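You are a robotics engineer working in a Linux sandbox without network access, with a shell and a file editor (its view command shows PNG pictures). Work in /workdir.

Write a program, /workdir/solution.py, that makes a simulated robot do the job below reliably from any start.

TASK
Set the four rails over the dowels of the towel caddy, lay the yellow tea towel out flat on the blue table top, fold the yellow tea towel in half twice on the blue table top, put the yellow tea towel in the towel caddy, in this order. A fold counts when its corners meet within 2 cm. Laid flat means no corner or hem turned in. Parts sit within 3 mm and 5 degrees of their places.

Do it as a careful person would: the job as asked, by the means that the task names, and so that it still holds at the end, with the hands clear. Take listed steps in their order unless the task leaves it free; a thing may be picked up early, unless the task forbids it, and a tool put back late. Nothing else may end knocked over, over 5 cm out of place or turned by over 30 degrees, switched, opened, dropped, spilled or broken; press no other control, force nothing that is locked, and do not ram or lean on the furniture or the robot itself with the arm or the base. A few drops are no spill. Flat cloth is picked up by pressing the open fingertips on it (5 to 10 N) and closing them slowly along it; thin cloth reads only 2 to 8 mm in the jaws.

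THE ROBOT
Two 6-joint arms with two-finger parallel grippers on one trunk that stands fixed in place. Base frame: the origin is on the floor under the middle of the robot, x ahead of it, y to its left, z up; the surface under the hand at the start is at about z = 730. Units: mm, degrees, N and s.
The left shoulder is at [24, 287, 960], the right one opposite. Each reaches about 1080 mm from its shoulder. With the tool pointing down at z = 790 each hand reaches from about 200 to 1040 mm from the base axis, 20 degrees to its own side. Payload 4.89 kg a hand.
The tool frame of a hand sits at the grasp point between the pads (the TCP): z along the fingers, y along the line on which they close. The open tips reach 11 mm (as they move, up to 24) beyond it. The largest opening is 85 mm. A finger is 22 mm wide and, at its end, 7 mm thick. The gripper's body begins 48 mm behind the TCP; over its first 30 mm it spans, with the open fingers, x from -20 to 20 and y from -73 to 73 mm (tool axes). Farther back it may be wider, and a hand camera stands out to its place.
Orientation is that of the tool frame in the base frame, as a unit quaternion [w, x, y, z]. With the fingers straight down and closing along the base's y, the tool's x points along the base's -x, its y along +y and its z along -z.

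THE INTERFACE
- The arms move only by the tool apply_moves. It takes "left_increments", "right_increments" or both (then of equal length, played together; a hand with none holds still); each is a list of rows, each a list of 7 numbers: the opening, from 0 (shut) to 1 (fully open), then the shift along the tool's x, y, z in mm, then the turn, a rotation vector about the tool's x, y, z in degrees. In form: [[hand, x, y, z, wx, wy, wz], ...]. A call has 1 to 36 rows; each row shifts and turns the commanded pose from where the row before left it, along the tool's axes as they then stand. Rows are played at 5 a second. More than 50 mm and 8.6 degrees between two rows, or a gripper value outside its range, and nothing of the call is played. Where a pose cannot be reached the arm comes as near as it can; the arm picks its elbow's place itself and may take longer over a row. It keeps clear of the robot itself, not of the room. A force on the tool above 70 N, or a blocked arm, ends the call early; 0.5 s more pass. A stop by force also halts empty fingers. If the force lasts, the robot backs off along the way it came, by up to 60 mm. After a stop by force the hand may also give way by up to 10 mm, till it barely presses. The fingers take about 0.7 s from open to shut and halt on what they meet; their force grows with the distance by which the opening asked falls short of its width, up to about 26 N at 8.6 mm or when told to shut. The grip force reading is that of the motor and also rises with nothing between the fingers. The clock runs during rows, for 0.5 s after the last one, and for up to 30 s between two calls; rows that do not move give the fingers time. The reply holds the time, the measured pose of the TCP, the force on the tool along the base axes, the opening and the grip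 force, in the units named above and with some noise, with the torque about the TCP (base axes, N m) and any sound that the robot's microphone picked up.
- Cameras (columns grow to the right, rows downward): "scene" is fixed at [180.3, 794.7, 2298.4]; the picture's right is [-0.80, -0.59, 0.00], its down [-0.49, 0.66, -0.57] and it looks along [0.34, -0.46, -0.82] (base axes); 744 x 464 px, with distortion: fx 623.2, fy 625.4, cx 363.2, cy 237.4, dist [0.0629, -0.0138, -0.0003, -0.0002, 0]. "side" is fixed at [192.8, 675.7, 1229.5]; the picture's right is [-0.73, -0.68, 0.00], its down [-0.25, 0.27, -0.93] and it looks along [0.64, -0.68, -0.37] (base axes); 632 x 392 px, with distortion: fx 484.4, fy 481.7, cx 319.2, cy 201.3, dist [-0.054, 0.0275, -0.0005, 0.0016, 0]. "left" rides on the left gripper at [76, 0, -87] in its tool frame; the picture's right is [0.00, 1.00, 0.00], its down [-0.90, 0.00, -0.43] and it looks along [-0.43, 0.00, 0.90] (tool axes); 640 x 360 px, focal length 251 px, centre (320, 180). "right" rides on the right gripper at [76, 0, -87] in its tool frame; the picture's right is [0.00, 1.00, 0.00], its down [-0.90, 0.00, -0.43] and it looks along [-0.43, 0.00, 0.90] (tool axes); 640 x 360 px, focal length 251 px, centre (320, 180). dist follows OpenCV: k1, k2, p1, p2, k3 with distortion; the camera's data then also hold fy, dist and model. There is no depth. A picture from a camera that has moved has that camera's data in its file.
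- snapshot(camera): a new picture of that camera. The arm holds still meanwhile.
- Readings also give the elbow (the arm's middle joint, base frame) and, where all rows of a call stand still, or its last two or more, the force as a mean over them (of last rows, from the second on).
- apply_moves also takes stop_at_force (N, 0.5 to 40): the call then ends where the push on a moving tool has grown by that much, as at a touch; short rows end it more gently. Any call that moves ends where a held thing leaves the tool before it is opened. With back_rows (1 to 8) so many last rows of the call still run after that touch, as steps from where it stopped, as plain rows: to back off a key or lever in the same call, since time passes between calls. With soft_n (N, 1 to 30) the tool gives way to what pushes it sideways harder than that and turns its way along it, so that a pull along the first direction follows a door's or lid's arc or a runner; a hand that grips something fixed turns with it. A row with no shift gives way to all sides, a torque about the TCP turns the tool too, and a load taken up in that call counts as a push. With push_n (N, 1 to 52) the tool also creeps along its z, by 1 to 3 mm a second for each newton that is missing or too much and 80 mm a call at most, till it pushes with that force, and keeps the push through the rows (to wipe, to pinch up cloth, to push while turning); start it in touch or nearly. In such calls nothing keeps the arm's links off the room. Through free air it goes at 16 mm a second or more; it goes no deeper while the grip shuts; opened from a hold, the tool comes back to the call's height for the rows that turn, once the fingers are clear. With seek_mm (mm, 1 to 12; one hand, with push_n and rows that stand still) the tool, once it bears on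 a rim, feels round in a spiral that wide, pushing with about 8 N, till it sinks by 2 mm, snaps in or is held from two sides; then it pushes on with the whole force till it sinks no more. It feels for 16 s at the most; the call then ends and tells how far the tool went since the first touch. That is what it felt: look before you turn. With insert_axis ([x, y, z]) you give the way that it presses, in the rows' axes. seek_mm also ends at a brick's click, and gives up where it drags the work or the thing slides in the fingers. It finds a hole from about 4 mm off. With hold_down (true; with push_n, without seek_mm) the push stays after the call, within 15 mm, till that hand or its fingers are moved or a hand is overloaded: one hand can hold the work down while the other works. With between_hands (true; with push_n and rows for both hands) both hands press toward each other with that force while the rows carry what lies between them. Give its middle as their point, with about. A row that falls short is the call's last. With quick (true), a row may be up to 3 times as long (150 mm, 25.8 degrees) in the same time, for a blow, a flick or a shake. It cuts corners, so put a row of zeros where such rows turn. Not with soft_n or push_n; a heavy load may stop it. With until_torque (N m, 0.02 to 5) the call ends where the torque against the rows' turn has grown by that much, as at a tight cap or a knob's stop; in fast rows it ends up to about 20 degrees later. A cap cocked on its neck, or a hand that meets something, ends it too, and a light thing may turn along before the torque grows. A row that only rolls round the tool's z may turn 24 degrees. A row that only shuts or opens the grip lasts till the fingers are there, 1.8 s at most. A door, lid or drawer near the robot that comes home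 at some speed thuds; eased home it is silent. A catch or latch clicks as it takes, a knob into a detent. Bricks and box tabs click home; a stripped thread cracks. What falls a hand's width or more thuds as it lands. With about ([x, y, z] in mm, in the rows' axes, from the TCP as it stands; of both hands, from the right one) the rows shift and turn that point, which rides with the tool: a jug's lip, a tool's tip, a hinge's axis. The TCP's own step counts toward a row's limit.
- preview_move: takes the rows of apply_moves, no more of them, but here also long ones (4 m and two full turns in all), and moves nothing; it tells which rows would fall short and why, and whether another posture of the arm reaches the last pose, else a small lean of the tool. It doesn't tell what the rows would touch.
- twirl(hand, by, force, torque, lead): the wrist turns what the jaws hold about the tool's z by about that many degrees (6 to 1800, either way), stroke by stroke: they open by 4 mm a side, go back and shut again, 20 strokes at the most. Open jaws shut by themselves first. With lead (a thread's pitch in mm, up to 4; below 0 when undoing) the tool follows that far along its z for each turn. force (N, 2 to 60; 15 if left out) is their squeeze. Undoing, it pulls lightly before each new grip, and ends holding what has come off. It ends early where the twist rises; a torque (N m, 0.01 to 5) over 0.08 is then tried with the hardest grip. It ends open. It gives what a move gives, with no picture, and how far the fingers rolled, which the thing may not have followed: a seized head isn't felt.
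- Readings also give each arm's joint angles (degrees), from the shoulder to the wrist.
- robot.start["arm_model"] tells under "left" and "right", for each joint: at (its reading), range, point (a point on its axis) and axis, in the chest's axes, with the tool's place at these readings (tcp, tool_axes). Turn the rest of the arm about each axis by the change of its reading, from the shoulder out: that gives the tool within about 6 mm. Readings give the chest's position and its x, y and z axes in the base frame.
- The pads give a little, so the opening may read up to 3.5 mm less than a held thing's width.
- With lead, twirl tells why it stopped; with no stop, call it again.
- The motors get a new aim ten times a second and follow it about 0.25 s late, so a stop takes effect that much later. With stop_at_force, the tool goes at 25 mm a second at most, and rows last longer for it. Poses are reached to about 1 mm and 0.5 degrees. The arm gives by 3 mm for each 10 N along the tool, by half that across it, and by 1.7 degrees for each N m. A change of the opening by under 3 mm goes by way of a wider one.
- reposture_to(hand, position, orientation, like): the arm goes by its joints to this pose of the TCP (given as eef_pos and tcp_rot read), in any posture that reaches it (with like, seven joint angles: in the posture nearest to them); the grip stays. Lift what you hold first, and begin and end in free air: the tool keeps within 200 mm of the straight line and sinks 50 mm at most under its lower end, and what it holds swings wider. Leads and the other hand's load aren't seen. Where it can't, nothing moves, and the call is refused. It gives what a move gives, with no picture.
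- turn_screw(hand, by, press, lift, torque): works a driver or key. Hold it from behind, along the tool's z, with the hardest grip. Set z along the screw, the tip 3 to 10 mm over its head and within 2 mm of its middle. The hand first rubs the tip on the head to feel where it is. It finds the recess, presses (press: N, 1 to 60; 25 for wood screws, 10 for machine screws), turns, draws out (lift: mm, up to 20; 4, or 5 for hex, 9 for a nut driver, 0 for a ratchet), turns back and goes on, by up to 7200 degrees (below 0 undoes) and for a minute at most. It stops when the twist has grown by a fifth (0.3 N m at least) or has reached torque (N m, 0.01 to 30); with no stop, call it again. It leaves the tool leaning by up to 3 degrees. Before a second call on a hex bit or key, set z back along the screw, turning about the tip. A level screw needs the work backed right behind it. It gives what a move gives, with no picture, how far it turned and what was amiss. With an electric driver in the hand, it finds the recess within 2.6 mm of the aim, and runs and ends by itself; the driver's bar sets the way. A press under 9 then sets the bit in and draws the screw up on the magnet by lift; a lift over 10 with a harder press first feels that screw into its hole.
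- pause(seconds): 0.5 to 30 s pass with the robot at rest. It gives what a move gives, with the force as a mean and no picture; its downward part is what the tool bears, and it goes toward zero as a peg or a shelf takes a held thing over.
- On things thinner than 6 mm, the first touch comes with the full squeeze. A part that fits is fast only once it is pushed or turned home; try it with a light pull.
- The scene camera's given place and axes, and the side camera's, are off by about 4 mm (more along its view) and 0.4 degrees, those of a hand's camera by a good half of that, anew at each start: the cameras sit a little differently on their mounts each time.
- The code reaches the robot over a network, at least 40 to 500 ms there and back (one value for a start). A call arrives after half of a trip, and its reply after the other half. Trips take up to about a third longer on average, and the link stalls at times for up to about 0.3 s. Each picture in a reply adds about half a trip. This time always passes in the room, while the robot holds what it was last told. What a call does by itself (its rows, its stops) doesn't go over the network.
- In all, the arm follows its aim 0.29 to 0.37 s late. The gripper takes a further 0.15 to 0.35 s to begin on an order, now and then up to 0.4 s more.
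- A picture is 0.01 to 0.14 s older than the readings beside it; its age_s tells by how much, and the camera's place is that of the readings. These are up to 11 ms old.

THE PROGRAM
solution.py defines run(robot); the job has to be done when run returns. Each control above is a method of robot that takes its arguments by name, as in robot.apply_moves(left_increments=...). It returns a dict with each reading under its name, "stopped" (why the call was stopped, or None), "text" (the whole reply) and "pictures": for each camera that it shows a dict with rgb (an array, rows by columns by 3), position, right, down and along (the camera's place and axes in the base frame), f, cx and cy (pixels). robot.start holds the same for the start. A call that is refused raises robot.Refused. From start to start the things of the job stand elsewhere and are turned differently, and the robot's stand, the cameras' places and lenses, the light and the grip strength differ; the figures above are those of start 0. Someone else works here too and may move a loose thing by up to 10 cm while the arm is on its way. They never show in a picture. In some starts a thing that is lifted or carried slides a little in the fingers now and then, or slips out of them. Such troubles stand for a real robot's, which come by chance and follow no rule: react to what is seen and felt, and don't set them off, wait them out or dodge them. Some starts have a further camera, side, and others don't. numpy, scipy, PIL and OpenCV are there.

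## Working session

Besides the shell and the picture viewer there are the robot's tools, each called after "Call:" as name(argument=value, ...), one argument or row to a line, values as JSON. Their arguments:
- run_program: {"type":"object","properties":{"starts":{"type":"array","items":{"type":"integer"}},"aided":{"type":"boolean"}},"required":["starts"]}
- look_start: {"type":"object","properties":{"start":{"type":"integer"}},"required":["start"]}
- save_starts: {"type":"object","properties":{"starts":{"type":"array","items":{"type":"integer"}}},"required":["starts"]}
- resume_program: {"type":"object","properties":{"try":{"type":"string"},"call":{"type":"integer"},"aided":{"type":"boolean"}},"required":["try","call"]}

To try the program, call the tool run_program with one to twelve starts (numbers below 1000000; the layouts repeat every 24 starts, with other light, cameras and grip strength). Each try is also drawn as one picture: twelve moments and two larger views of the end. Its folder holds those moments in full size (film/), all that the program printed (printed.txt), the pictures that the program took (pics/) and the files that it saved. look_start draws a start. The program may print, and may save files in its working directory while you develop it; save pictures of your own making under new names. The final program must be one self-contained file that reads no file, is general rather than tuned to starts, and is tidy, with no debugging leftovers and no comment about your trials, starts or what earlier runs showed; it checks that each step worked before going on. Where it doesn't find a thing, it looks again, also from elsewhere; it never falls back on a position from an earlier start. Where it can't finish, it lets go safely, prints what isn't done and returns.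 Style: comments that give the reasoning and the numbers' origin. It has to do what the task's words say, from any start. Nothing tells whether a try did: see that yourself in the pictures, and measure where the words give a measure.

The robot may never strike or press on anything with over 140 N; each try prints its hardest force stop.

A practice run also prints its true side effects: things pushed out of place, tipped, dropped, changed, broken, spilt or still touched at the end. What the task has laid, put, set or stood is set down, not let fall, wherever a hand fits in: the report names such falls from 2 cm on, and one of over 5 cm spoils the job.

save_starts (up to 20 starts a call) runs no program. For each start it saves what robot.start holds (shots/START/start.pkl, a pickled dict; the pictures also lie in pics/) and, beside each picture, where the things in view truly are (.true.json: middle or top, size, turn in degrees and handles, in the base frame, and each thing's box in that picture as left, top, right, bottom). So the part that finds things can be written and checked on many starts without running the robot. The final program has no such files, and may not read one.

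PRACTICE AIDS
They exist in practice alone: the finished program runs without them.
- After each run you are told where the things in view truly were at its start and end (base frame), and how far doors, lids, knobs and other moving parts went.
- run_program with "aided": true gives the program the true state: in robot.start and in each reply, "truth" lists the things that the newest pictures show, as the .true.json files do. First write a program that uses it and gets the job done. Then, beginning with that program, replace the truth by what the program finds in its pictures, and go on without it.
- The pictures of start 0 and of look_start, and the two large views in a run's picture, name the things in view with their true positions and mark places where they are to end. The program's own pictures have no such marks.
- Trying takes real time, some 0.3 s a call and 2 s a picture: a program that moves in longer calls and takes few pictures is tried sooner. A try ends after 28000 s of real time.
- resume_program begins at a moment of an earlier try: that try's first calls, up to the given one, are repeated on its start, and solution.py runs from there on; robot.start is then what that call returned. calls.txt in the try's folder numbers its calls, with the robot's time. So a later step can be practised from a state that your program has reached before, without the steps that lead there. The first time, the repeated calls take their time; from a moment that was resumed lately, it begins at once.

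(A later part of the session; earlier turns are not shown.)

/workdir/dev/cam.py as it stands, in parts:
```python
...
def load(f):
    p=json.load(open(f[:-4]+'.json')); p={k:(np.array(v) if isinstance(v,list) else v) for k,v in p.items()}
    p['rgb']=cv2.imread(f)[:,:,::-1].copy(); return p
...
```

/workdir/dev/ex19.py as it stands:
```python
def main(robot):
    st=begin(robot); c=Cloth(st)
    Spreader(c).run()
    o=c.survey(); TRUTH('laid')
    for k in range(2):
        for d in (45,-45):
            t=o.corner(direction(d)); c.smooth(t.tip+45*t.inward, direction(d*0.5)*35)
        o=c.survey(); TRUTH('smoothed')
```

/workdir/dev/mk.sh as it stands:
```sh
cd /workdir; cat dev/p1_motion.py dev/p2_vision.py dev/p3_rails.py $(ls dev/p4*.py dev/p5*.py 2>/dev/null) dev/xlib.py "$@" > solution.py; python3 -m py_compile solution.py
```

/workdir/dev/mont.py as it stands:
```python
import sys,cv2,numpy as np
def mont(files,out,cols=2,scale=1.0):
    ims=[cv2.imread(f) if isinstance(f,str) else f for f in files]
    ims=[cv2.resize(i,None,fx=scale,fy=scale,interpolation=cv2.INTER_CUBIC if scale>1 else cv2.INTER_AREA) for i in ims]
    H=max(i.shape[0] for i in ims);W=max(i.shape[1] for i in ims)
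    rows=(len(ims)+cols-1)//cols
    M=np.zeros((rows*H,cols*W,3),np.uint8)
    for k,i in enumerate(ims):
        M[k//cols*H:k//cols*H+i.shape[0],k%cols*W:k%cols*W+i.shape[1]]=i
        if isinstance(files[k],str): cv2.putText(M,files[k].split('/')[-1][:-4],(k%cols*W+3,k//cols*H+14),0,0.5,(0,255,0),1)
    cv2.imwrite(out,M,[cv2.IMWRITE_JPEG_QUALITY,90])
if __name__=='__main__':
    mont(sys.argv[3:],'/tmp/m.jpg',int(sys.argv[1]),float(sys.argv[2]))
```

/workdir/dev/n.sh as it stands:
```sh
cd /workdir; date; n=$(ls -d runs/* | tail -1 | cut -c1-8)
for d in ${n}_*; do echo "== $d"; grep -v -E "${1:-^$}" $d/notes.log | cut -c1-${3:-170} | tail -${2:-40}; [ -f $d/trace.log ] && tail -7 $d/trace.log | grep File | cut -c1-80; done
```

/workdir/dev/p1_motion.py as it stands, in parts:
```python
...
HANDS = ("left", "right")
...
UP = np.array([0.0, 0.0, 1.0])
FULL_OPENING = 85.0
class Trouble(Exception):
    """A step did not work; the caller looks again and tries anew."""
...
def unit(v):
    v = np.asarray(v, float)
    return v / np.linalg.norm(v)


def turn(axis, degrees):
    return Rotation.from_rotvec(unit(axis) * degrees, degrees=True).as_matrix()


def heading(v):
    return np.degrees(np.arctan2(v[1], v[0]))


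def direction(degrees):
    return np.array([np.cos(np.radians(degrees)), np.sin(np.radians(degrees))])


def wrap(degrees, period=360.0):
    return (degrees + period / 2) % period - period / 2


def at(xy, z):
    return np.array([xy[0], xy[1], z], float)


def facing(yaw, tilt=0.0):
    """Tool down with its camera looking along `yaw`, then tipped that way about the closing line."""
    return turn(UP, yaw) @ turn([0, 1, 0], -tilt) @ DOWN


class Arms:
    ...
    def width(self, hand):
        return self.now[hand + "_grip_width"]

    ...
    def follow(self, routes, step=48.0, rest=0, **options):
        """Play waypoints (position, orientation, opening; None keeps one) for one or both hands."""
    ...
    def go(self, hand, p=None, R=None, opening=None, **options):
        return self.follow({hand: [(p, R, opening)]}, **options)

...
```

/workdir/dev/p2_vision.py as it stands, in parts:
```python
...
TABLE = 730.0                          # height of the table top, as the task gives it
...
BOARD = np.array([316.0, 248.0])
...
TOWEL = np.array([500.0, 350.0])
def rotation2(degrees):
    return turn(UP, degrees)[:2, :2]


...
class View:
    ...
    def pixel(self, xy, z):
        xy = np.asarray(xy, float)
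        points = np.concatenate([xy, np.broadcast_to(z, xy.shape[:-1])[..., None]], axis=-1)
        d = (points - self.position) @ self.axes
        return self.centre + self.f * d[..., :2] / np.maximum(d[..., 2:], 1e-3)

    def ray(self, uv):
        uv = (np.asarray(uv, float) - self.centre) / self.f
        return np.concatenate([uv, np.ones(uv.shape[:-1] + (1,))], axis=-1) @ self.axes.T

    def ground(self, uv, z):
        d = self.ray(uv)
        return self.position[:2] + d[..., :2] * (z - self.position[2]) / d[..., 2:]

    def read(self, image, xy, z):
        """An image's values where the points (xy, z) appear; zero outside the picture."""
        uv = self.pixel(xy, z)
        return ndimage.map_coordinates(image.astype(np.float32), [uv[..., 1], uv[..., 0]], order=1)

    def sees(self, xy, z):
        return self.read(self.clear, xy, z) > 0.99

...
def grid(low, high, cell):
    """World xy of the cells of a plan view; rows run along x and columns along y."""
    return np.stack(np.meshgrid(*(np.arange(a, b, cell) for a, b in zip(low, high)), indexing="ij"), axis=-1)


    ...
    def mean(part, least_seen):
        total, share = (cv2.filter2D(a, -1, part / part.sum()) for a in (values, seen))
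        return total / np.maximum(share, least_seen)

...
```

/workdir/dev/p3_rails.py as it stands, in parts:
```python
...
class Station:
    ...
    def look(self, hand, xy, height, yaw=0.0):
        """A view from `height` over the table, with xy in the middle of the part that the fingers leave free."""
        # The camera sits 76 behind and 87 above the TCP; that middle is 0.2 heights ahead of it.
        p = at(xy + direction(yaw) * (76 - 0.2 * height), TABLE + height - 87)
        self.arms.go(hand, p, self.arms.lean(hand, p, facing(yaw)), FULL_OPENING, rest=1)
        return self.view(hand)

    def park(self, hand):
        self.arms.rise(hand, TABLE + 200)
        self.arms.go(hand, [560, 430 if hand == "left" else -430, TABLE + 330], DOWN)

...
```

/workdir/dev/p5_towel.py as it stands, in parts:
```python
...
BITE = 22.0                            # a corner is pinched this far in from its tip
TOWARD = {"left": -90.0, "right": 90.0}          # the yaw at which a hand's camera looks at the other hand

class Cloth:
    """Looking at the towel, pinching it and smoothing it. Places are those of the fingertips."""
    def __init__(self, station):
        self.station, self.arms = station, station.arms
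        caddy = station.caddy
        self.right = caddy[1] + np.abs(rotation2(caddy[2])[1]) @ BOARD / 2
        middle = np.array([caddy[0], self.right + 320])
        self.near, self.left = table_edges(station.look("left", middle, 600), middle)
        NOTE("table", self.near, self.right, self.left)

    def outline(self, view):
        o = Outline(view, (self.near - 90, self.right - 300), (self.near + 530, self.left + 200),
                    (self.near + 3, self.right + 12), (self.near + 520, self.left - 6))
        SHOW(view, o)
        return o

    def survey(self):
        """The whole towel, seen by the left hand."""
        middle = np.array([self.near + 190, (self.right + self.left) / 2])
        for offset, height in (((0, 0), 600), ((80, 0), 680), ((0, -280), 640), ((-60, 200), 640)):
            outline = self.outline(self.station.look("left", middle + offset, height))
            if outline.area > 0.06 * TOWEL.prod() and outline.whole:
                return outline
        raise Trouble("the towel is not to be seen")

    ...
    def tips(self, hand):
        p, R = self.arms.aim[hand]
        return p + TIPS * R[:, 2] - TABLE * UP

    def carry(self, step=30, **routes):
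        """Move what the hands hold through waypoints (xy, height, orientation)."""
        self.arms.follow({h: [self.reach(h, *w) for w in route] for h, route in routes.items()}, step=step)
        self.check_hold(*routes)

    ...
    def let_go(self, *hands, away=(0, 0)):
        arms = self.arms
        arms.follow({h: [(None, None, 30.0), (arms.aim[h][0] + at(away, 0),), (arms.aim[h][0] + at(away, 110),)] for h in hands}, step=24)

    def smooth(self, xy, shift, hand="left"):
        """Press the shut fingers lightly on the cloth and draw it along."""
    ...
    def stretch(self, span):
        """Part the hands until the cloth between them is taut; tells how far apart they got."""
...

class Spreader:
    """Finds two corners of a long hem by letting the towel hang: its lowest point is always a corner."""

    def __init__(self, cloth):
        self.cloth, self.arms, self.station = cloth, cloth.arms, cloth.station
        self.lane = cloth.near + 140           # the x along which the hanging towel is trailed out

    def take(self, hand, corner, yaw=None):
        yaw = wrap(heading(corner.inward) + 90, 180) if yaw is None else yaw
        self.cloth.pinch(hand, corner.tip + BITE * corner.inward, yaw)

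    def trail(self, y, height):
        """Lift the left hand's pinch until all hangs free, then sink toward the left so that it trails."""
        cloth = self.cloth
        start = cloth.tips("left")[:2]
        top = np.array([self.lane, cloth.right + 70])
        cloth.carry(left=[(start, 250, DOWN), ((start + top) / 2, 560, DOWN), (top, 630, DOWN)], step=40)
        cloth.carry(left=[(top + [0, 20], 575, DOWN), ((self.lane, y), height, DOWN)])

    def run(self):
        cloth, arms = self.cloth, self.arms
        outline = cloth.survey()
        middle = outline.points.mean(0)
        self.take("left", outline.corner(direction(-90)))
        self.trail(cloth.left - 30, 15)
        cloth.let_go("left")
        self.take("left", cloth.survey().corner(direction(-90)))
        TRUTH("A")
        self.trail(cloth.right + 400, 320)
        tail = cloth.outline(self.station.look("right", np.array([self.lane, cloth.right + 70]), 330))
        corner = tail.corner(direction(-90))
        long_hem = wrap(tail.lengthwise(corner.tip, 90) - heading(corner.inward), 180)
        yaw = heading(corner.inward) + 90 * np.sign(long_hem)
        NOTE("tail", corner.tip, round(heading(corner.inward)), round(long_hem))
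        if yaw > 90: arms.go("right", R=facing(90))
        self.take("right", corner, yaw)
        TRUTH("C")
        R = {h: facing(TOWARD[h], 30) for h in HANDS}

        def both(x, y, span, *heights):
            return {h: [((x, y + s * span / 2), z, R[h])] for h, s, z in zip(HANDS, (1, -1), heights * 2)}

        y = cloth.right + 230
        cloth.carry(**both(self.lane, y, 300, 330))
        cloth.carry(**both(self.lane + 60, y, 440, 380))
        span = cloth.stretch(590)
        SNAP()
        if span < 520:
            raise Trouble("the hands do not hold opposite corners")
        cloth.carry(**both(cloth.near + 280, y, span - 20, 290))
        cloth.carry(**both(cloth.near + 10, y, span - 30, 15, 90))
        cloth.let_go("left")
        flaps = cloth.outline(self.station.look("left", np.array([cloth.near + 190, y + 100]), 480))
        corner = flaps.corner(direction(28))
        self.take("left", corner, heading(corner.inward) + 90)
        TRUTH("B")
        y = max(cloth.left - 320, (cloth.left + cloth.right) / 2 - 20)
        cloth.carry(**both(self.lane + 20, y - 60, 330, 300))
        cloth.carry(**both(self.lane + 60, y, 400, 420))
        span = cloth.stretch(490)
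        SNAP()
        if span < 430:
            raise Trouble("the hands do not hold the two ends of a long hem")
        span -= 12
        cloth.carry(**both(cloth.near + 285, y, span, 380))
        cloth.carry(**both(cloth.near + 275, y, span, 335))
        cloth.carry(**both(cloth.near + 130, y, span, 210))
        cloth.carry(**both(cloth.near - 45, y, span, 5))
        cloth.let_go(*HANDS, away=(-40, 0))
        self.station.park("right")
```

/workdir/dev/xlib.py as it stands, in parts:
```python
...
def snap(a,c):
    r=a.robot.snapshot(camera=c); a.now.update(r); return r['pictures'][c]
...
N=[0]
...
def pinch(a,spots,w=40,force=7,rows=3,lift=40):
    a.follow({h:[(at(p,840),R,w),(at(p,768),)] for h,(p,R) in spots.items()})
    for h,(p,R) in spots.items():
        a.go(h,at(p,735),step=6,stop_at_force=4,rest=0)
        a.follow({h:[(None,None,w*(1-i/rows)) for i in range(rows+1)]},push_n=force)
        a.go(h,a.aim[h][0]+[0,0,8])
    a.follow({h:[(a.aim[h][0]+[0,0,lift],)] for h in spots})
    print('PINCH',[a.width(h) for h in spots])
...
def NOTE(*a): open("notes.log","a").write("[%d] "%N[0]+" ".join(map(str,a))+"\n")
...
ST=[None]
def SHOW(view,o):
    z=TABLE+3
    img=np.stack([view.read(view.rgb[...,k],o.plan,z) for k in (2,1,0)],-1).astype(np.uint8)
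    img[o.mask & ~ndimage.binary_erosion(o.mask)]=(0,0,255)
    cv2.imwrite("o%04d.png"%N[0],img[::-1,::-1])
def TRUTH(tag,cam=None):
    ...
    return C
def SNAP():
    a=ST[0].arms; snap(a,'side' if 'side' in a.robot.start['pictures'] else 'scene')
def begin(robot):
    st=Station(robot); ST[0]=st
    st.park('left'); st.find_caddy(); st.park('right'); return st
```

View /tmp/m.jpg

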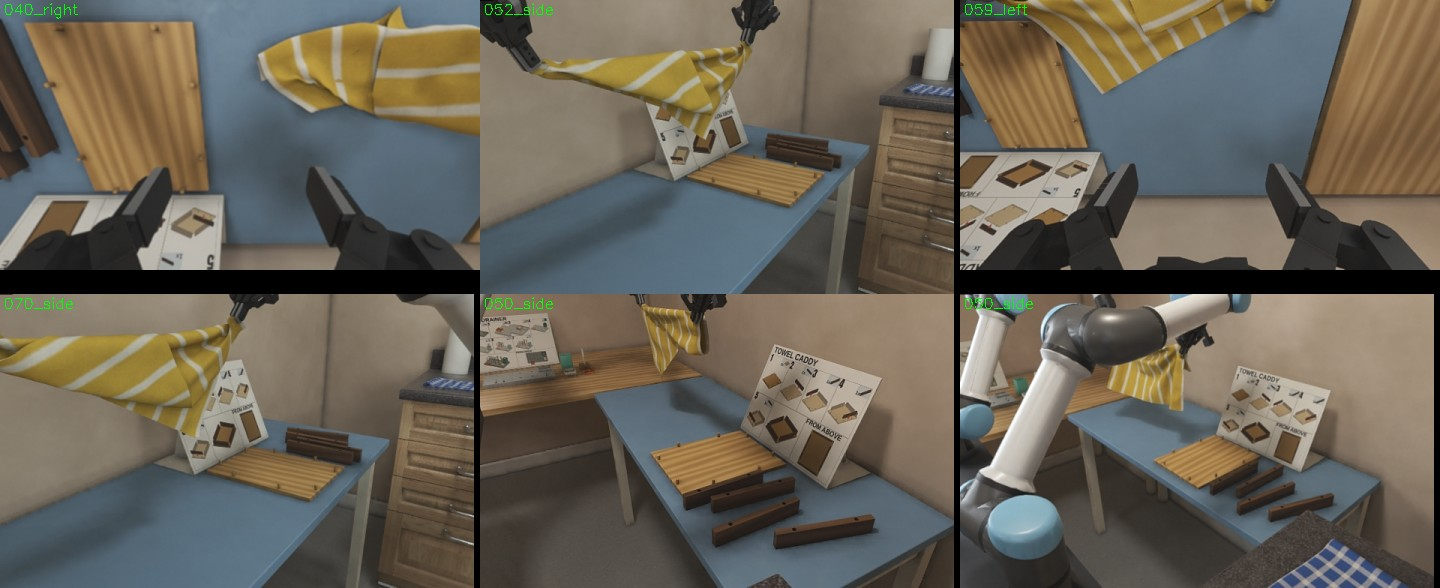

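```bash
cd /workdir; python3 - <<'E'
import json
T=json.load(open('shots/0/pics/000_scene.true.json')); T=T if isinstance(T,list) else T['things']
for t in T:
    if 'table' in t['name'] or 'leaf' in t['name']: print(t)
E
cat > dev/p4_outline.py <<'E'


# ---------------------------------------------------------------- seeing the towel

Corner = collections.namedtuple("Corner", "tip inward")


def largest_part(mask, weight=None):
    labels, count = ndimage.label(mask)
    sizes = ndimage.sum(mask if weight is None else weight, labels, np.arange(1, count + 1))
    return labels == 1 + np.argmax(sizes) if count else mask


def within(mask, radius):
    return ndimage.distance_transform_edt(~mask) <= radius if mask.any() else mask


class Top:
    """The free part of the blue table top, left of the caddy, as seen from above."""

    CELL = 2.0

    def __init__(self, view, middle, right):
        self.low = np.array([middle[0] - 400, right])
        plan = grid(self.low, middle + [300, 520], self.CELL)
        redness, yellowness = view.read(view.redness, plan, TABLE), view.read(view.yellowness, plan, TABLE)
        blue = largest_part(ndimage.binary_opening((redness + yellowness < 0.2) & view.sees(plan, TABLE), iterations=3))
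        if blue.mean() < 0.15:
            raise Trouble("the blue table top is not to be seen")
        self.right = right
        self.near = np.percentile(np.where(blue, plan[..., 0], np.inf).min(0)[blue.any(0)], 30)
        self.left = np.percentile(np.where(blue, plan[..., 1], -np.inf).max(1)[blue.any(1)], 70)
        inside = (plan[..., 0] > self.near + 3) & (plan[..., 1] < self.left - 6)
        self.free = inside & ndimage.binary_fill_holes(within(yellowness > 0.5, 8) | blue)
        self.free &= ~within(inside & ~self.free, 2)

    def covers(self, xy):
        return ndimage.map_coordinates(self.free, np.moveaxis((xy - self.low) / self.CELL, -1, 0), order=0)

    def towel_in(self, view, distance):
        """Which pixels show the towel, when it is about this far from the camera."""
        pixels = grid((0, 0), view.clear.shape, 1.0)[..., ::-1]
        on_blue = self.covers(view.ground(pixels, TABLE)) & (view.ray(pixels)[..., 2] < 0)
        # Before the blue top, what is warm and bright and lies beside the yellow is one of the white stripes.
        # Elsewhere only the yellow itself tells the towel from wood, floor and paper.
        yellow = (view.yellowness > np.where(on_blue, 0.5, 0.72)) & (view.redness > 0.1) & (view.clear > 0)
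        yellow = ndimage.binary_opening(yellow, iterations=2)
        stripe = 14 * view.f / distance
        white = on_blue & (view.yellowness + view.redness > 0.25) & (view.light + view.redness > 0.33)
        bridged = ~within(~within(yellow, stripe), stripe)
        mask = (bridged | (white & within(yellow, 1.8 * stripe))) & (view.clear > 0)
        return ndimage.binary_fill_holes(largest_part(mask, yellow))


def hanging_tip(view, mask, under):
    """The ray to the lowest point of a towel that hangs `under` this xy, and where it passes there."""
    rays = view.ray(np.argwhere(mask)[:, ::-1])
    ahead = under - view.position[:2]
    points = view.position + rays * (ahead @ ahead / (rays[:, :2] @ ahead))[:, None]
    points = points[np.linalg.norm(points[:, :2] - under, axis=1) < 160]
    if len(points) < 100:
        return None
    return points[points[:, 2] < points[:, 2].min() + 2].mean(0)


def crossing(starts, points):
    """The point nearest to the rays from `starts` through `points`, and by how much they miss it."""
    flatten = [np.eye(3) - np.outer(unit(p - s), unit(p - s)) for s, p in zip(starts, points)]
    point = np.linalg.solve(sum(flatten), sum(F @ s for F, s in zip(flatten, starts)))
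    return point, max(np.linalg.norm(F @ (point - s)) for F, s in zip(flatten, starts))


class Outline:
    """The lying towel as one view shows it, drawn on the plane at height z."""

    CELL = 1.5

    def __init__(self, view, top, z=TABLE + 3):
        self.plan = plan = grid((top.near - 90, top.right - 300), (top.near + 530, top.left + 200), self.CELL)
        mask = top.towel_in(view, 1.1 * (view.position[2] - z))
        self.mask = largest_part(view.read(mask, plan, z) > 0.5)
        self.yellowness, self.light = (view.read(a, plan, z) for a in (view.yellowness, view.light))
        self.points = plan[self.mask]
        self.area = len(self.points) * self.CELL ** 2
        self.whole = not (within(self.mask, 3) & ~view.sees(plan, z)).any()
        self.rim = plan[self.mask & ~ndimage.binary_erosion(self.mask)]

    def corner(self, outward):
        """The tip that stands out farthest this way, and the way in from it."""
        tip = self.rim[np.argmax(self.rim @ outward)]
        near = self.points[np.linalg.norm(self.points - tip, axis=1) < 55]
        return Corner(tip, unit(near.mean(0) - tip))

    def lengthwise(self, xy, radius):
        """Heading of the towel's long hems around xy: they cross the stripes."""
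        inside = ndimage.binary_erosion(self.mask, iterations=4) & (np.linalg.norm(self.plan - xy, axis=-1) < radius)
        dx, dy = (ndimage.gaussian_filter(self.yellowness, 1.5, order=o)[inside] for o in ((1, 0), (0, 1)))
        return np.degrees(np.angle(np.sum((dx + 1j * dy) ** 2))) / 2

    def box(self):
        """Middle, heading of the longer side, and (length, width) of the smallest rectangle around it."""
        middle, size, angle = cv2.minAreaRect(self.rim.astype(np.float32))
        return np.array(middle), angle + (90 if size[1] > size[0] else 0), np.sort(size)[::-1]
E
python3 - <<'E'
s=open('/workdir/dev/p5_towel.py').read()
a=s.index("        self.right = caddy[1]"); b=s.index("    def survey")
s=s[:a]+'''        right = caddy[1] + np.abs(rotation2(caddy[2])[1]) @ BOARD / 2
        middle = np.array([caddy[0], right + 320])
        self.top = Top(station.look("left", middle, 600), middle, right)
        self.near, self.right, self.left = self.top.near, self.top.right, self.top.left

    def outline(self, view):
        o = Outline(view, self.top)
        SHOW(view, o)
        return o

'''+s[b:]
s=s[:s.index("class Spreader")]+'''class Spreader:
    """Finds two corners of a long hem by letting the towel hang: its lowest point is always a corner."""

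    def __init__(self, cloth):
        self.cloth, self.arms, self.station = cloth, cloth.arms, cloth.station
        self.R = {}                            # how each hand is turned while it holds the towel

    def eye(self, hand, under, yaw):
        """Look at what hangs `under` this xy from 300 mm away and 30 degrees above, so that the blue top lies behind it."""
        R = facing(yaw, 52)
        camera = at(under - 300 * direction(yaw), TABLE + 240)
        self.arms.go(hand, camera - R @ [76, 0, -87], R, FULL_OPENING, rest=2)
        view = self.station.view(hand)
        mask = self.cloth.top.towel_in(view, 340)
        tip = hanging_tip(view, mask, under)
        SHOW2(view, mask, tip)
        return view.position, tip

    def take_lowest(self, holder, taker):
        """Hang the towel from one hand and grip its lowest corner with the other; returns the length between them."""
        cloth, arms = self.cloth, self.arms
        under = np.array([cloth.near + 135, cloth.right + (170 if holder == "left" else 130)])
        height = np.linalg.norm(TOWEL) + 50
        start = cloth.tips(holder)
        cloth.carry(**{holder: [(start[:2], max(start[2], 300), self.R[holder]), (under, height, self.R[holder])]}, step=40)
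        yaw = 40 if taker == "right" else -10
        for _ in range(5):
            first, seen = self.eye(taker, under, yaw - 18)
            if seen is not None and seen[2] < TABLE + 95:
                break
            height -= 110 if seen is None else seen[2] - TABLE - 60
            if height < 200:
                raise Trouble("the hanging towel is not to be seen")
            cloth.carry(**{holder: [(under, height, self.R[holder])]}, step=20)
        rays = [(first, seen), self.eye(taker, under, yaw + 18)]
        if any(point is None for _, point in rays):
            raise Trouble("the hanging towel is not to be seen")
        tip, miss = crossing(*zip(*rays))
        length = TABLE + height - tip[2]
        NOTE("tip", tip.round(), "miss", round(miss, 1), "length", round(length)); TRUTH("hang")
        if miss > 10 or np.linalg.norm(tip[:2] - under) > 130:
            raise Trouble("the two views do not show the same corner")
        lift = max(TABLE + 55 - tip[2], 0)
        if lift > 3:
            cloth.carry(**{holder: [(under, height + lift, self.R[holder])]}, step=10)
        R = self.R[taker] = facing(yaw, 65)
        grip = tip + (BITE + lift) * UP - 8 * R[:, 2]
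        arms.follow({taker: [(grip - 130 * R[:, 2], R), (grip - 50 * R[:, 2],)]})
        arms.go(taker, grip, step=12)
        SNAP(taker)
        arms.follow({taker: [(None, None, 40), (None, None, 0)]})
        NOTE("took", taker, arms.width(taker))
        return length - BITE

    def both(self, x, y, span, *heights):
        self.cloth.carry(**{h: [((x, y + s * span / 2), z, self.R[h])] for h, s, z in zip(HANDS, (1, -1), heights * 2)})

    def run(self):
        cloth, arms, both = self.cloth, self.arms, self.both
        outline = cloth.survey()
        corner = outline.corner(unit(np.array([cloth.near + 135, cloth.right + 250]) - outline.points.mean(0) + [1, 0]))
        yaw = wrap(heading(corner.inward) + 90, 180)
        cloth.pinch("left", corner.tip + 30 * corner.inward, yaw)
        self.R["left"] = facing(yaw)
        holder, taker = HANDS
        y = cloth.right + 230
        for _ in range(4):
            length = self.take_lowest(holder, taker)
            if length > 530:
                break
            both(cloth.near + 150, y, 0.8 * length, 300)
            arms.follow({holder: [(None, None, 40), (arms.aim[holder][0] - 100 * arms.aim[holder][1][:, 2] + 60 * UP,)]})
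            holder, taker = taker, holder
        both(cloth.near + 200, y, length - 50, 380)
        span = cloth.stretch(length + 30)
        SNAP(); TRUTH("diagonal")
        self.R = {"left": turn([0, 1, 0], 35) @ self.R["left"] if self.R["left"][2, 2] > -0.6 else self.R["left"], "right": self.R["right"]}
        both(cloth.near + 300, y, span - 15, 300)
        both(cloth.near + 30, y, span - 25, 20, 100)
        cloth.let_go("left")
        flaps = cloth.outline(self.station.look("left", np.array([cloth.near + 190, y + 100]), 520))
        corner = flaps.corner(direction(28))
        apart = np.linalg.norm(corner.tip - cloth.tips("right")[:2])
        NOTE("flap", corner.tip.round(), round(apart), round(heading(corner.inward))); TRUTH("flaps")
        if corner.tip[0] < cloth.near + 170 or not 400 < apart < 500:
            raise Trouble("the far corner of the long hem does not lie open")
        cloth.pinch("left", corner.tip + BITE * corner.inward, heading(corner.inward) + 90)
        self.R["left"] = facing(-90, 25)
        y = cloth.right + 310
        both(cloth.near + 160, y - 60, 330, 300)
        both(cloth.near + 220, y, 400, 420)
        span = cloth.stretch(490)
        SNAP(); TRUTH("hem")
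        if span < 430:
            raise Trouble("the hands do not hold the two ends of a long hem")
        span -= 12
        both(cloth.near + 350, y, span, 380)
        both(cloth.near + 340, y, span, 335)
        self.R["right"] = facing(45, 25)
        both(cloth.near + 200, y, span, 205)
        both(cloth.near + 30, y, span, 8)
        cloth.let_go(*HANDS, away=(-45, 0))
        self.station.park("right")
'''
s=s.replace("< 1.3:","< 0.85:")
open('/workdir/dev/p5_towel.py','w').write(s)
s=open('/workdir/dev/xlib.py').read()
s=s.replace("def SNAP():\n    a=ST[0].arms; snap(a,'side'","def SNAP(c=None):\n    a=ST[0].arms; snap(a,c if c else 'side'")
s+='''def SHOW2(view,mask,tip):
    img=view.rgb[...,::-1].astype(np.uint8).copy(); img[mask & ~ndimage.binary_erosion(mask)]=(0,0,255)
    if tip is not None: cv2.circle(img,tuple(int(v) for v in view.pixel(tip[:2],tip[2])),5,(0,255,0),1)
    cv2.imwrite("h%04d.png"%N[0],img[::-1,::-1])
'''
open('/workdir/dev/xlib.py','w').write(s)
E
sh dev/mk.sh dev/ex19.py
```

```text
{'name': 'blue table top', 'top': [860.0, 10.0, 730.0], 'size': [1260.0, 530.0], 'yaw': -90.0}
```

Call:
run_program(
  starts=[2,4,11],
  aided=true,
)

```text
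start 2: the program ran to its end; ended at 167 s after 80 calls; force stops 0; side effects: none; picture: runs/026_start2/film.png
truly, at the start (base frame, mm): caddy rail middle [828.0, -200.0, 750.0], turned -1.0 degrees; caddy rail middle [716.0, -438.0, 750.0], turned 167.0 degrees; caddy rail middle [762.0, -257.0, 750.0], turned -10.0 degrees; caddy rail middle [782.0, -336.0, 750.0], turned 168.0 degrees; yellow tea towel middle [746.0, 408.0, 753.0], its own corners [[792.0, 498.0, 731.0], [849.0, 373.0, 732.0], [791.0, 370.0, 792.0], [696.0, 488.0, 734.0]], 22% lying open; blue table top top [860.0, 110.0, 730.0], turned -90.0 degrees; towel caddy top [785.0, -25.0, 742.0], turned -90.0 degrees; towel caddy middle [785.0, -25.0, 743.0], turned -90.0 degrees
truly, at the end (base frame, mm): caddy rail middle [828.0, -200.0, 750.0], turned -1.0 degrees; caddy rail middle [716.0, -438.0, 750.0], turned 167.0 degrees; caddy rail middle [762.0, -257.0, 750.0], turned -10.0 degrees; caddy rail middle [782.0, -336.0, 750.0], turned 168.0 degrees; yellow tea towel middle [781.0, 539.0, 745.0], its own corners [[809.0, 310.0, 731.0], [807.0, 649.0, 749.0], [627.0, 593.0, 731.0], [707.0, 605.0, 731.0]], 25% lying open; blue table top top [860.0, 110.0, 730.0], turned -90.0 degrees; towel caddy top [785.0, -25.0, 742.0], turned -90.0 degrees; towel caddy middle [785.0, -25.0, 743.0], turned -90.0 degrees
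CRASH Trouble('the far corner of the long hem does not lie open') 80

start 4: the program ran to its end; ended at 139 s after 73 calls; force stops 0; side effects: tc towel is still touched; picture: runs/026_start4/film.png
truly, at the start (base frame, mm): caddy rail middle [730.0, -300.0, 750.0], turned -1.0 degrees; caddy rail middle [717.0, -342.0, 750.0], turned -2.0 degrees; caddy rail middle [775.0, -382.0, 750.0], turned 0.0 degrees; caddy rail middle [799.0, -450.0, 750.0], turned 9.0 degrees; yellow tea towel middle [811.0, 307.0, 754.0], its own corners [[887.0, 383.0, 731.0], [885.0, 245.0, 731.0], [824.0, 245.0, 803.0], [783.0, 405.0, 731.0]], 22% lying open; blue table top top [860.0, 10.0, 730.0], turned -90.0 degrees; towel caddy top [785.0, -125.0, 742.0], turned -90.0 degrees; towel caddy middle [785.0, -125.0, 743.0], turned -90.0 degrees
truly, at the end (base frame, mm): caddy rail middle [730.0, -300.0, 750.0], turned -1.0 degrees; caddy rail middle [717.0, -342.0, 750.0], turned -2.0 degrees; caddy rail middle [775.0, -382.0, 750.0], turned 0.0 degrees; caddy rail middle [799.0, -450.0, 750.0], turned 9.0 degrees; yellow tea towel middle [707.0, 136.0, 998.0], its own corners [[765.0, 155.0, 805.0], [707.0, 133.0, 1258.0], [747.0, 86.0, 1020.0], [707.0, 125.0, 731.0]], 11% lying open; blue table top top [860.0, 10.0, 730.0], turned -90.0 degrees; towel caddy top [785.0, -125.0, 742.0], turned -90.0 degrees; towel caddy middle [785.0, -125.0, 743.0], turned -90.0 degrees
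CRASH Trouble('the two views do not show the same corner') 73

start 11: the program ran to its end; ended at 65 s after 28 calls; force stops 0; side effects: tc towel is still touched; picture: runs/026_start11/film.png
truly, at the start (base frame, mm): caddy rail middle [723.0, -421.0, 750.0], turned -7.0 degrees; caddy rail middle [873.0, -634.0, 750.0], turned 171.0 degrees; caddy rail middle [803.0, -486.0, 750.0], turned -1.0 degrees; caddy rail middle [881.0, -564.0, 750.0], turned 8.0 degrees; yellow tea towel middle [815.0, 99.0, 753.0], its own corners [[890.0, 170.0, 731.0], [897.0, 36.0, 732.0], [846.0, 59.0, 768.0], [785.0, 203.0, 731.0]], 25% lying open; blue table top top [860.0, -90.0, 730.0], turned -90.0 degrees; towel caddy top [785.0, -225.0, 742.0], turned -90.0 degrees; tea towel middle [350.0, -968.0, 915.0], its own corners [[192.0, -843.0, 913.0], [193.0, -848.0, 915.0], [200.0, -847.0, 916.0], [205.0, -847.0, 918.0]], 26% lying open
truly, at the end (base frame, mm): caddy rail middle [723.0, -421.0, 750.0], turned -7.0 degrees; caddy rail middle [873.0, -634.0, 750.0], turned 171.0 degrees; caddy rail middle [803.0, -486.0, 750.0], turned -1.0 degrees; caddy rail middle [881.0, -564.0, 750.0], turned 8.0 degrees; yellow tea towel middle [723.0, 265.0, 827.0], its own corners [[733.0, 237.0, 745.0], [755.0, 110.0, 731.0], [563.0, 262.0, 719.0], [788.0, 358.0, 984.0]], 24% lying open; blue table top top [860.0, -90.0, 730.0], turned -90.0 degrees; towel caddy top [785.0, -225.0, 742.0], turned -90.0 degrees; towel caddy middle [785.0, -225.0, 743.0], turned -90.0 degrees; caddy leaflet middle [1050.0, -267.0, 870.0], turned -89.0 degrees
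CRASH Slipped('the towel is not in the fingers') 28
```

```bash
cd /workdir; sh dev/n.sh "spot|fit" 20 150; python3 dev/mont.py 5 0.55 $(ls runs/026_*/h*.png | head -15)
```

```text
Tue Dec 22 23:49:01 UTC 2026
== runs/026_start11
[14] pinch left [735. 169.] 40 4.2
[22] tip [758. 105. 779.] miss 0.7 length 483
[22] TRUE hang [[730,8,954],[751,100,768],[712,12,900],[776,115,1219]] 0.11 1269.0 [289, 209, 163, 341]
[27] took right 0.0
  File "solution.py", line 886, in carry
  File "solution.py", line 891, in check_hold
== runs/026_start2
[14] pinch left [716. 330.] -21 4.4
[22] tip [732. 309. 774.] miss 0.6 length 423
[22] TRUE hang [[729,309,772],[698,260,930],[778,275,1152],[655,350,869]] 0.08 1217.0 [129, 168, 236, 318]
[27] took right 2.7
[37] tip [675. 304. 797.] miss 0.3 length 487
[37] TRUE hang [[719,228,1266],[671,175,872],[707,289,775],[701,276,1054]] 0.08 1323.0 [218, 400, 154, 279]
[41] took left 2.4
[51] tip [705. 195. 795.] miss 1.2 length 481
[51] TRUE hang [[705,194,792],[692,312,1080],[741,287,1239],[749,273,869]] 0.08 1317.0 [119, 312, 168, 370]
[55] took right 1.7
[65] tip [759. 248. 768.] miss 0.1 length 513
[65] TRUE hang [[713,223,1265],[741,205,893],[754,246,767],[689,201,1002]] 0.09 1321.0 [265, 373, 133, 248]
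[70] took left 1.5
[74] stretch 520.7953578339984 521.0 [ 0.1  0.2 -0.4] [-1.1  0.1  0.5]
[75] TRUE diagonal [[816,313,731],[809,614,862],[790,592,1093],[696,596,731]] 0.16 1142.0 [307, 328, 233, 374]
[80] flap [879. 588.] 570 -161
[80] TRUE flaps [[809,310,731],[807,649,749],[627,593,731],[707,605,731]] 0.25 798.0 [312, 339, 189, 81]
  File "solution.py", line 1114, in main
  File "solution.py", line 1016, in run
== runs/026_start4
[16] pinch left [756. 251.] -44 3.6
[27] tip [750. 206. 759.] miss 3.7 length 365
[27] TRUE hang [[761,200,742],[726,127,801],[779,185,1110],[668,213,878]] 0.09 1147.0 [165, 100, 319, 259]
[32] took right 40.1
[45] tip [680. 170. 792.] miss 0.5 length 294
[45] TRUE hang [[650,73,1041],[694,74,1112],[681,191,881],[777,139,794]] 0.09 1142.0 [285, 84, 259, 140]
[49] took left 2.2
[59] tip [672. 113. 828.] miss 0.3 length 332
[59] TRUE hang [[755,146,785],[672,117,823],[709,213,1022],[699,217,958]] 0.11 1195.0 [195, 96, 224, 65]
[63] took right 1.8
[73] tip [693. 130. 758.] miss 18.3 length 506
[73] TRUE hang [[765,156,805],[707,133,1258],[747,86,1020],[707,125,731]] 0.11 1290.0 [99, 457, 246, 294]
  File "solution.py", line 998, in run
  File "solution.py", line 972, in take_lowest
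```

View /tmp/m.jpg

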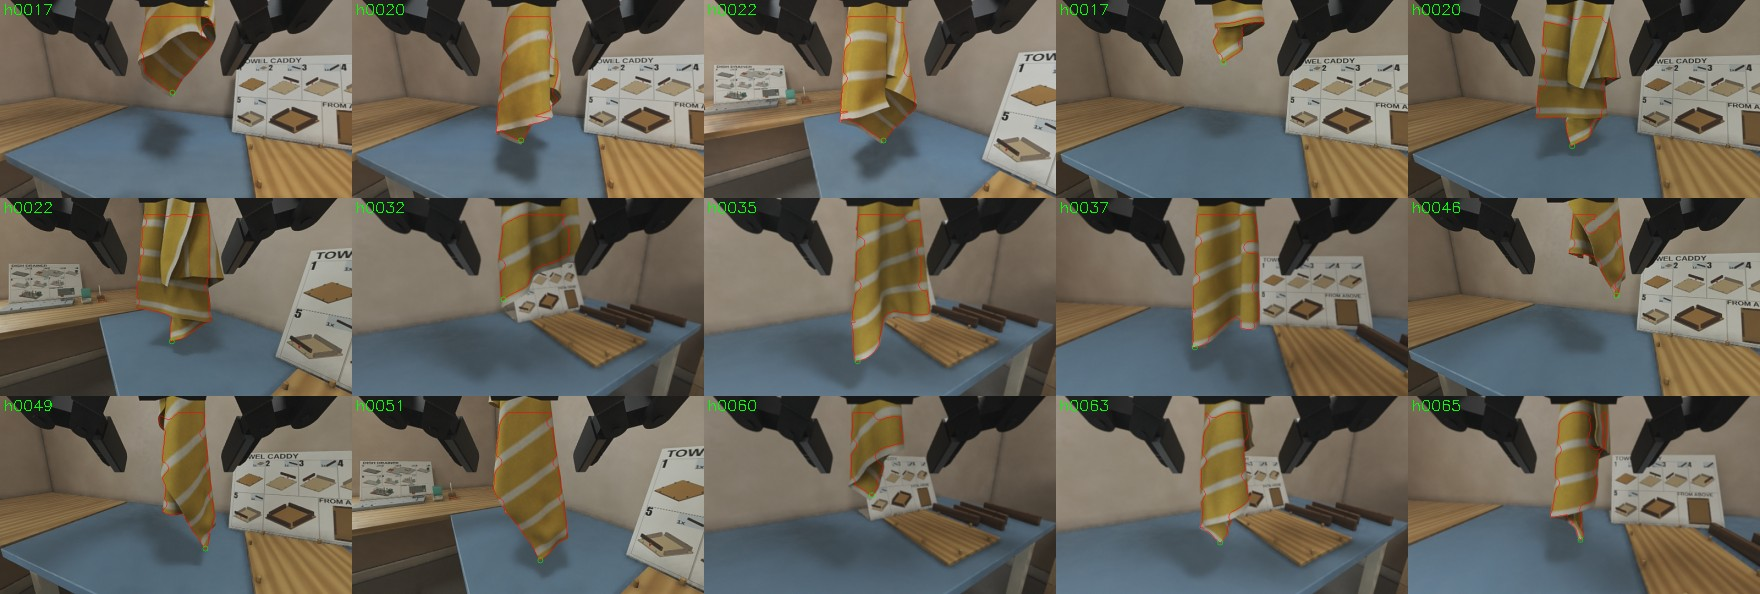

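```bash
cd /workdir; grep -E " (30|31|32|33|34) " runs/026_start4/moves.log | cut -c1-200 | head -8; echo; tail -6 runs/026_start11/moves.log | cut -c1-200; echo; grep -E " (70|71|72|73|74|75|76) " runs/026_start2/moves.log | cut -c1-200; ls runs/026_start2/pics/*.png runs/026_start11/pics/*.png runs/026_start4/pics/*.png | cut -d/ -f2,4 | cut -c10- | tr '\n' ' '
```

```text
right [744.8 201.4 810.4] [741.8, 200.7, 813.2] [0.0, 0.0, 0.3] 84.9 0.1 58.5 30 
right [744.8 201.4 810.4] [741.8, 200.6, 813.2] [0.7, -0.5, 0.4] 40.1 7.6 69.4 32 
left [ 734.8  364.5 1054. ] [737.2, 362.0, 1051.5] [-0.5, -3.3, 1.0] 4.1 4.9 71.9 33 
right [ 718.1   76.4 1040.1] [717.3, 77.4, 1042.0] [-0.8, 3.9, -0.9] 40.1 6.9 71.9 33 
left [ 734.8  364.5 1214. ] [736.8, 363.7, 1210.0] [0.4, -0.6, -0.8] 40.1 0.0 74.0 34 

left [ 720.9   73.8 1290.9] [723.4, 74.2, 1287.3] [0.2, -0.6, -0.5] 3.6 3.8 54.2 23 
right [717.3  71.1 831.5] [716.6, 70.2, 831.3] [0.1, -0.2, 1.2] 85.1 0.0 56.3 24 
right [752.  100.2 810.4] [752.2, 99.4, 810.2] [0.2, 0.5, 0.8] 85.1 0.0 58.3 25 
right [752.  100.2 810.4] [752.2, 99.3, 810.4] [0.4, -0.3, -0.1] 0.0 28.2 61.3 27 
left [ 741.4  315.2 1054. ] [742.2, 315.1, 1050.6] [-0.3, -0.4, -0.2] 3.6 4.4 64.7 28 
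right [ 724.7  -67.3 1040.1] [724.8, -68.7, 1039.8] [-0.3, 0.8, -0.8] 0.0 27.8 64.7 28 

left [752.3 248.8 810.4] [751.5, 250.1, 807.1] [-0.3, -0.2, 0.1] 1.5 41.3 145.6 70 
left [ 715.   531.  1040.1] [717.3, 532.4, 1036.3] [0.6, 0.5, 0.4] 1.5 40.8 149.1 71 
right [ 719.8  120.6 1040.1] [721.6, 120.4, 1037.8] [0.1, 0.7, -0.3] 1.7 41.1 149.1 71 
right [ 650.4   62.4 1142.4] [649.9, 61.6, 1139.2] [-0.4, -0.2, -1.0] 39.6 0.1 151.3 72 
left [ 765.   555.1 1120.1] [765.5, 556.3, 1114.4] [0.0, 0.0, -0.3] 1.5 40.8 153.1 73 
right [ 769.8   96.5 1120.1] [770.4, 95.4, 1117.9] [-1.3, 0.1, -0.3] 39.6 0.1 153.1 73 
left [ 765.   595.1 1120.1] [766.2, 596.6, 1115.4] [0.1, 0.2, -0.4] 1.5 40.9 155.6 74 
right [ 769.8   56.5 1120.1] [770.1, 56.8, 1118.5] [-1.1, 0.1, 0.5] 39.6 0.1 155.6 74 
left [ 874.7  587.6 1050.6] [875.4, 588.8, 1047.6] [0.6, 0.4, -0.6] 1.5 40.9 157.9 76 
right [ 869.8   64.  1040.1] [870.2, 64.4, 1039.0] [0.1, -0.4, -1.2] 39.6 0.1 157.9 76 
11/000_left.png 11/000_right.png 11/000_scene.png 11/000_side.png 11/005_right.png 11/010_left.png 11/013_left.png 11/023_right.png 11/027_right.png 11/029_right.png 11/034_right.png 2/000_left.png 2/000_right.png 2/000_scene.png 2/000_side.png 2/005_right.png 2/010_left.png 2/012_left.png 2/022_right.png 2/026_right.png 2/028_right.png 2/034_right.png 2/043_left.png 2/046_left.png 2/049_left.png 2/052_left.png 2/061_right.png 2/064_right.png 2/067_right.png 2/070_right.png 2/078_left.png 2/081_left.png 2/084_left.png 2/088_left.png 2/096_side.png 2/102_left.png 4/000_left.png 4/000_right.png 4/000_scene.png 4/000_side.png 4/005_right.png 4/007_right.png 4/013_left.png 4/015_left.png 4/025_right.png 4/029_right.png 4/032_right.png 4/035_right.png 4/040_right.png 4/048_left.png 4/052_left.png 4/055_left.png 4/058_left.png 4/061_left.png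 4/069_right.png 4/073_right.png 4/075_right.png 4/078_right.png 4/086_left.png 4/089_left.png 4/092_left.png 
```

```bash
cd /workdir; python3 dev/mont.py 4 0.6 runs/026_start11/pics/034_right.png runs/026_start2/pics/{034_right,052_left,070_right,088_left}.png runs/026_start4/pics/{040_right,061_left,078_right}.png; sed -n 30,34p runs/026_start4/calls.txt | cut -c1-250
```

```text
30 58.5 s apply_moves
31 58.6 s snapshot
32 69.4 s apply_moves
33 71.9 s apply_moves
34 74.0 s apply_moves
```

View /tmp/m.jpg

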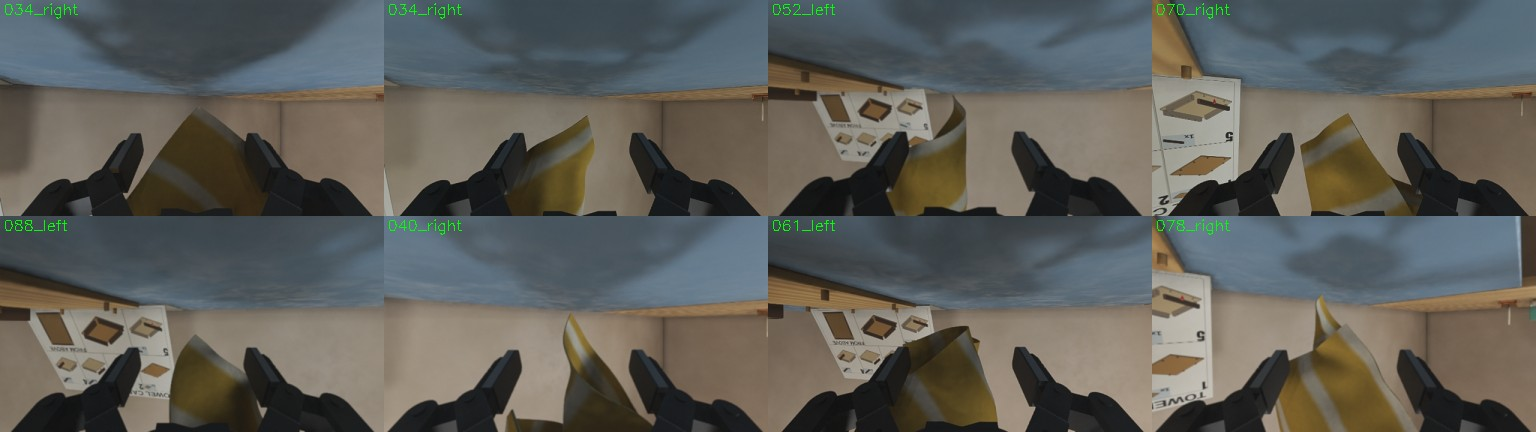

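```bash
cd /workdir; python3 - <<'E'
s=open('dev/p4_outline.py').read()
a=s.index("def hanging_tip"); b=s.index("def crossing")
s=s[:a]+'''def hanging_corner(view, mask, under, bite):
    """Where to grip the lowest corner of a towel that hangs `under` this xy, or None.

    One view gives only the ray; the point is where that ray passes the line the towel hangs on.
    """
    rays = view.ray(np.argwhere(mask)[:, ::-1])
    ahead = under - view.position[:2]
    points = view.position + rays * (ahead @ ahead / (rays[:, :2] @ ahead))[:, None]
    points = points[np.linalg.norm(points[:, :2] - under, axis=1) < 160]
    if len(points) < 100:
        return None
    tip = points[np.argmin(points[:, 2])]
    near = points[np.linalg.norm(points - tip, axis=1) < 1.5 * bite]
    return tip + bite * unit(near.mean(0) - tip + UP)


'''+s[b:]
open('dev/p4_outline.py','w').write(s)
s=open('dev/p5_towel.py').read()
s=s[:s.index("class Spreader")]+'''class Spreader:
    """Finds two corners of a long hem by letting the towel hang: its lowest point is always a corner."""

    def __init__(self, cloth):
        self.cloth, self.arms, self.station = cloth, cloth.arms, cloth.station
        self.R = {}                            # how each hand is turned while it holds the towel

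    def eye(self, hand, under, yaw):
        """Look at what hangs `under` this xy from 300 mm away and 30 degrees above, so that the blue top lies behind it."""
        R = facing(yaw, 52)
        camera = at(under - 300 * direction(yaw), TABLE + 240)
        self.arms.go(hand, camera - R @ [76, 0, -87], R, FULL_OPENING, rest=2)
        view = self.station.view(hand)
        mask = self.cloth.top.towel_in(view, 340)
        point = hanging_corner(view, mask, under, BITE)
        SHOW2(view, mask, point)
        return view.position, point

    def hang(self, holder, under, height, step=20):
        self.cloth.carry(**{holder: [(under, height, self.R[holder])]}, step=step)

    def find_lowest(self, holder, taker, under, yaw):
        """Bring the lowest corner close over the table and find it in two views; None if they disagree."""
        for _ in range(5):
            first, seen = self.eye(taker, under, yaw - 18)
            if seen is not None and abs(seen[2] - TABLE - 85) < 30:
                break
            height = self.cloth.tips(holder)[2] - (110 if seen is None else seen[2] - TABLE - 85)
            if not 200 < height < 700:
                raise Trouble("the hanging towel is not to be seen")
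            self.hang(holder, under, height)
        second, again = self.eye(taker, under, yaw + 18)
        if seen is None or again is None:
            return None
        point, miss = crossing((first, second), (seen, again))
        NOTE("tip", point.round(), "miss", round(miss, 1), "length", round(self.cloth.tips(holder)[2] + TABLE - point[2])); TRUTH("hang")
        return point if miss < 6 and np.linalg.norm(point[:2] - under) < 130 and point[2] > TABLE + 30 else None

    def take_lowest(self, holder, taker):
        """Hang the towel from one hand and grip its lowest corner with the other; returns the drop between them."""
        cloth, arms = self.cloth, self.arms
        under = np.array([cloth.near + 145, cloth.right + (180 if holder == "left" else 130)])
        start = cloth.tips(holder)
        cloth.carry(**{holder: [(start[:2], max(start[2], 300), self.R[holder]), (under, 630, self.R[holder])]}, step=40)
        for swing in (0, 25, -22, 10):
            yaw = (40 if taker == "right" else -10) + swing
            point = self.find_lowest(holder, taker, under, yaw)
            if point is None:
                continue
            lift = max(TABLE + 75 - point[2], 0)           # room for the camera under the taking hand
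            if lift > 3:
                self.hang(holder, under, cloth.tips(holder)[2] + lift, step=10)
            R = self.R[taker] = facing(yaw, 65)
            grip = point + lift * UP + 2 * R[:, 2]
            arms.follow({taker: [(grip - 130 * R[:, 2], R), (grip - 60 * R[:, 2],)]})
            arms.go(taker, grip, step=12)
            SNAP(taker)
            arms.go(taker, opening=0)
            NOTE("took", taker, arms.width(taker))
            if THINNEST < arms.width(taker) < 6:
                return cloth.tips(holder)[2] + TABLE - grip[2]
            arms.follow({taker: [(None, None, FULL_OPENING), (grip - 130 * R[:, 2],)]})
        raise Trouble("the hanging corner could not be gripped")

    def both(self, x, y, span, *heights):
        self.cloth.carry(**{h: [((x, y + s * span / 2), z, self.R[h])] for h, s, z in zip(HANDS, (1, -1), heights * 2)})

    def diagonal(self, y):
        """From any heap to two opposite corners in the hands; returns how far apart these are."""
        cloth, arms = self.cloth, self.arms
        outline = cloth.survey()
        corner = outline.corner(unit(np.array([cloth.near + 135, cloth.right + 250]) - outline.points.mean(0) + [1, 0]))
        yaw = wrap(heading(corner.inward) + 90, 180)
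        cloth.pinch("left", corner.tip + 30 * corner.inward, yaw)
        self.R["left"] = facing(yaw)
        holder, taker = HANDS
        for round_ in range(4):
            drop = self.take_lowest(holder, taker)
            self.both(cloth.near + 180, y, max(drop - 70, 220), 350)
            span = cloth.stretch(600) if drop > 440 and round_ else 0
            if span > 490:
                return span
            self.both(cloth.near + 180, y, max(0.6 * drop, 220), 250)
            p, R = arms.aim[holder]
            arms.follow({holder: [(None, None, 60), (p - 60 * R[:, 2],), (p - 120 * R[:, 2] + 60 * UP,)]})
            holder, taker = taker, holder
        raise Trouble("two opposite corners were not found")

    def run(self):
        cloth, both = self.cloth, self.both
        y = cloth.right + 240
        span = self.diagonal(y)
        SNAP(); TRUTH("diagonal")
        both(cloth.near + 310, y, span - 15, 350)
        both(cloth.near + 305, y, span - 15, 290)
        self.R["left"] = facing(-10, 35)
        both(cloth.near + 40, y, span - 25, 25, 100)
        cloth.let_go("left", away=(-25, 25))
        flaps = cloth.outline(self.station.look("left", np.array([cloth.near + 170, y + 100]), 560))
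        corner = flaps.corner(direction(28))
        apart = np.linalg.norm(corner.tip - cloth.tips("right")[:2])
        NOTE("flap", corner.tip.round(), round(apart), round(heading(corner.inward))); TRUTH("flaps")
        if corner.tip[0] < cloth.near + 170 or not 380 < apart < 490:
            raise Trouble("the far corner of the long hem does not lie open")
        cloth.pinch("left", corner.tip + BITE * corner.inward, heading(corner.inward) + 90)
        self.R["left"] = facing(-90, 25)
        y = cloth.right + 320
        both(cloth.near + 160, y - 60, 330, 300)
        both(cloth.near + 220, y, 370, 420)
        span = cloth.stretch(500)
        SNAP(); TRUTH("hem")
        if not 400 < span < 490:
            raise Trouble("the hands do not hold the two ends of a long hem")
        span -= 12
        both(cloth.near + 300, y, span, 380)
        both(cloth.near + 290, y, span, 335)
        self.R["right"] = facing(50, 35)
        both(cloth.near + 150, y, span, 215)
        both(cloth.near - 50, y, span, 5)
        SNAP()
        cloth.let_go(*HANDS, away=(-50, 0))
        self.station.park("right")
'''
s=s.replace("< 0.85:","< THINNEST:").replace("TOWARD =","THINNEST = 0.85                        # shut on nothing, the jaws read less than this\nTOWARD =")
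open('dev/p5_towel.py','w').write(s)
E
cat > dev/ex19.py <<'E'
def main(robot):
    st=begin(robot); c=Cloth(st)
    Spreader(c).run()
    o=c.survey(); TRUTH('laid')
    a,b=o.corner(direction(45)),o.corner(direction(-45))
    c.smooth((a.tip+b.tip)/2-[45,0],np.array([60,0.]))
    o=c.survey(); TRUTH('smoothed')
    for d in (45,-45):
        t=o.corner(direction(d)); c.smooth(t.tip+45*t.inward, np.array([max(c.near+368-t.tip[0],10),d/3]))
    o=c.survey(); TRUTH('smoothed')
E
sh dev/mk.sh dev/ex19.py
```

```text
(no output)
```

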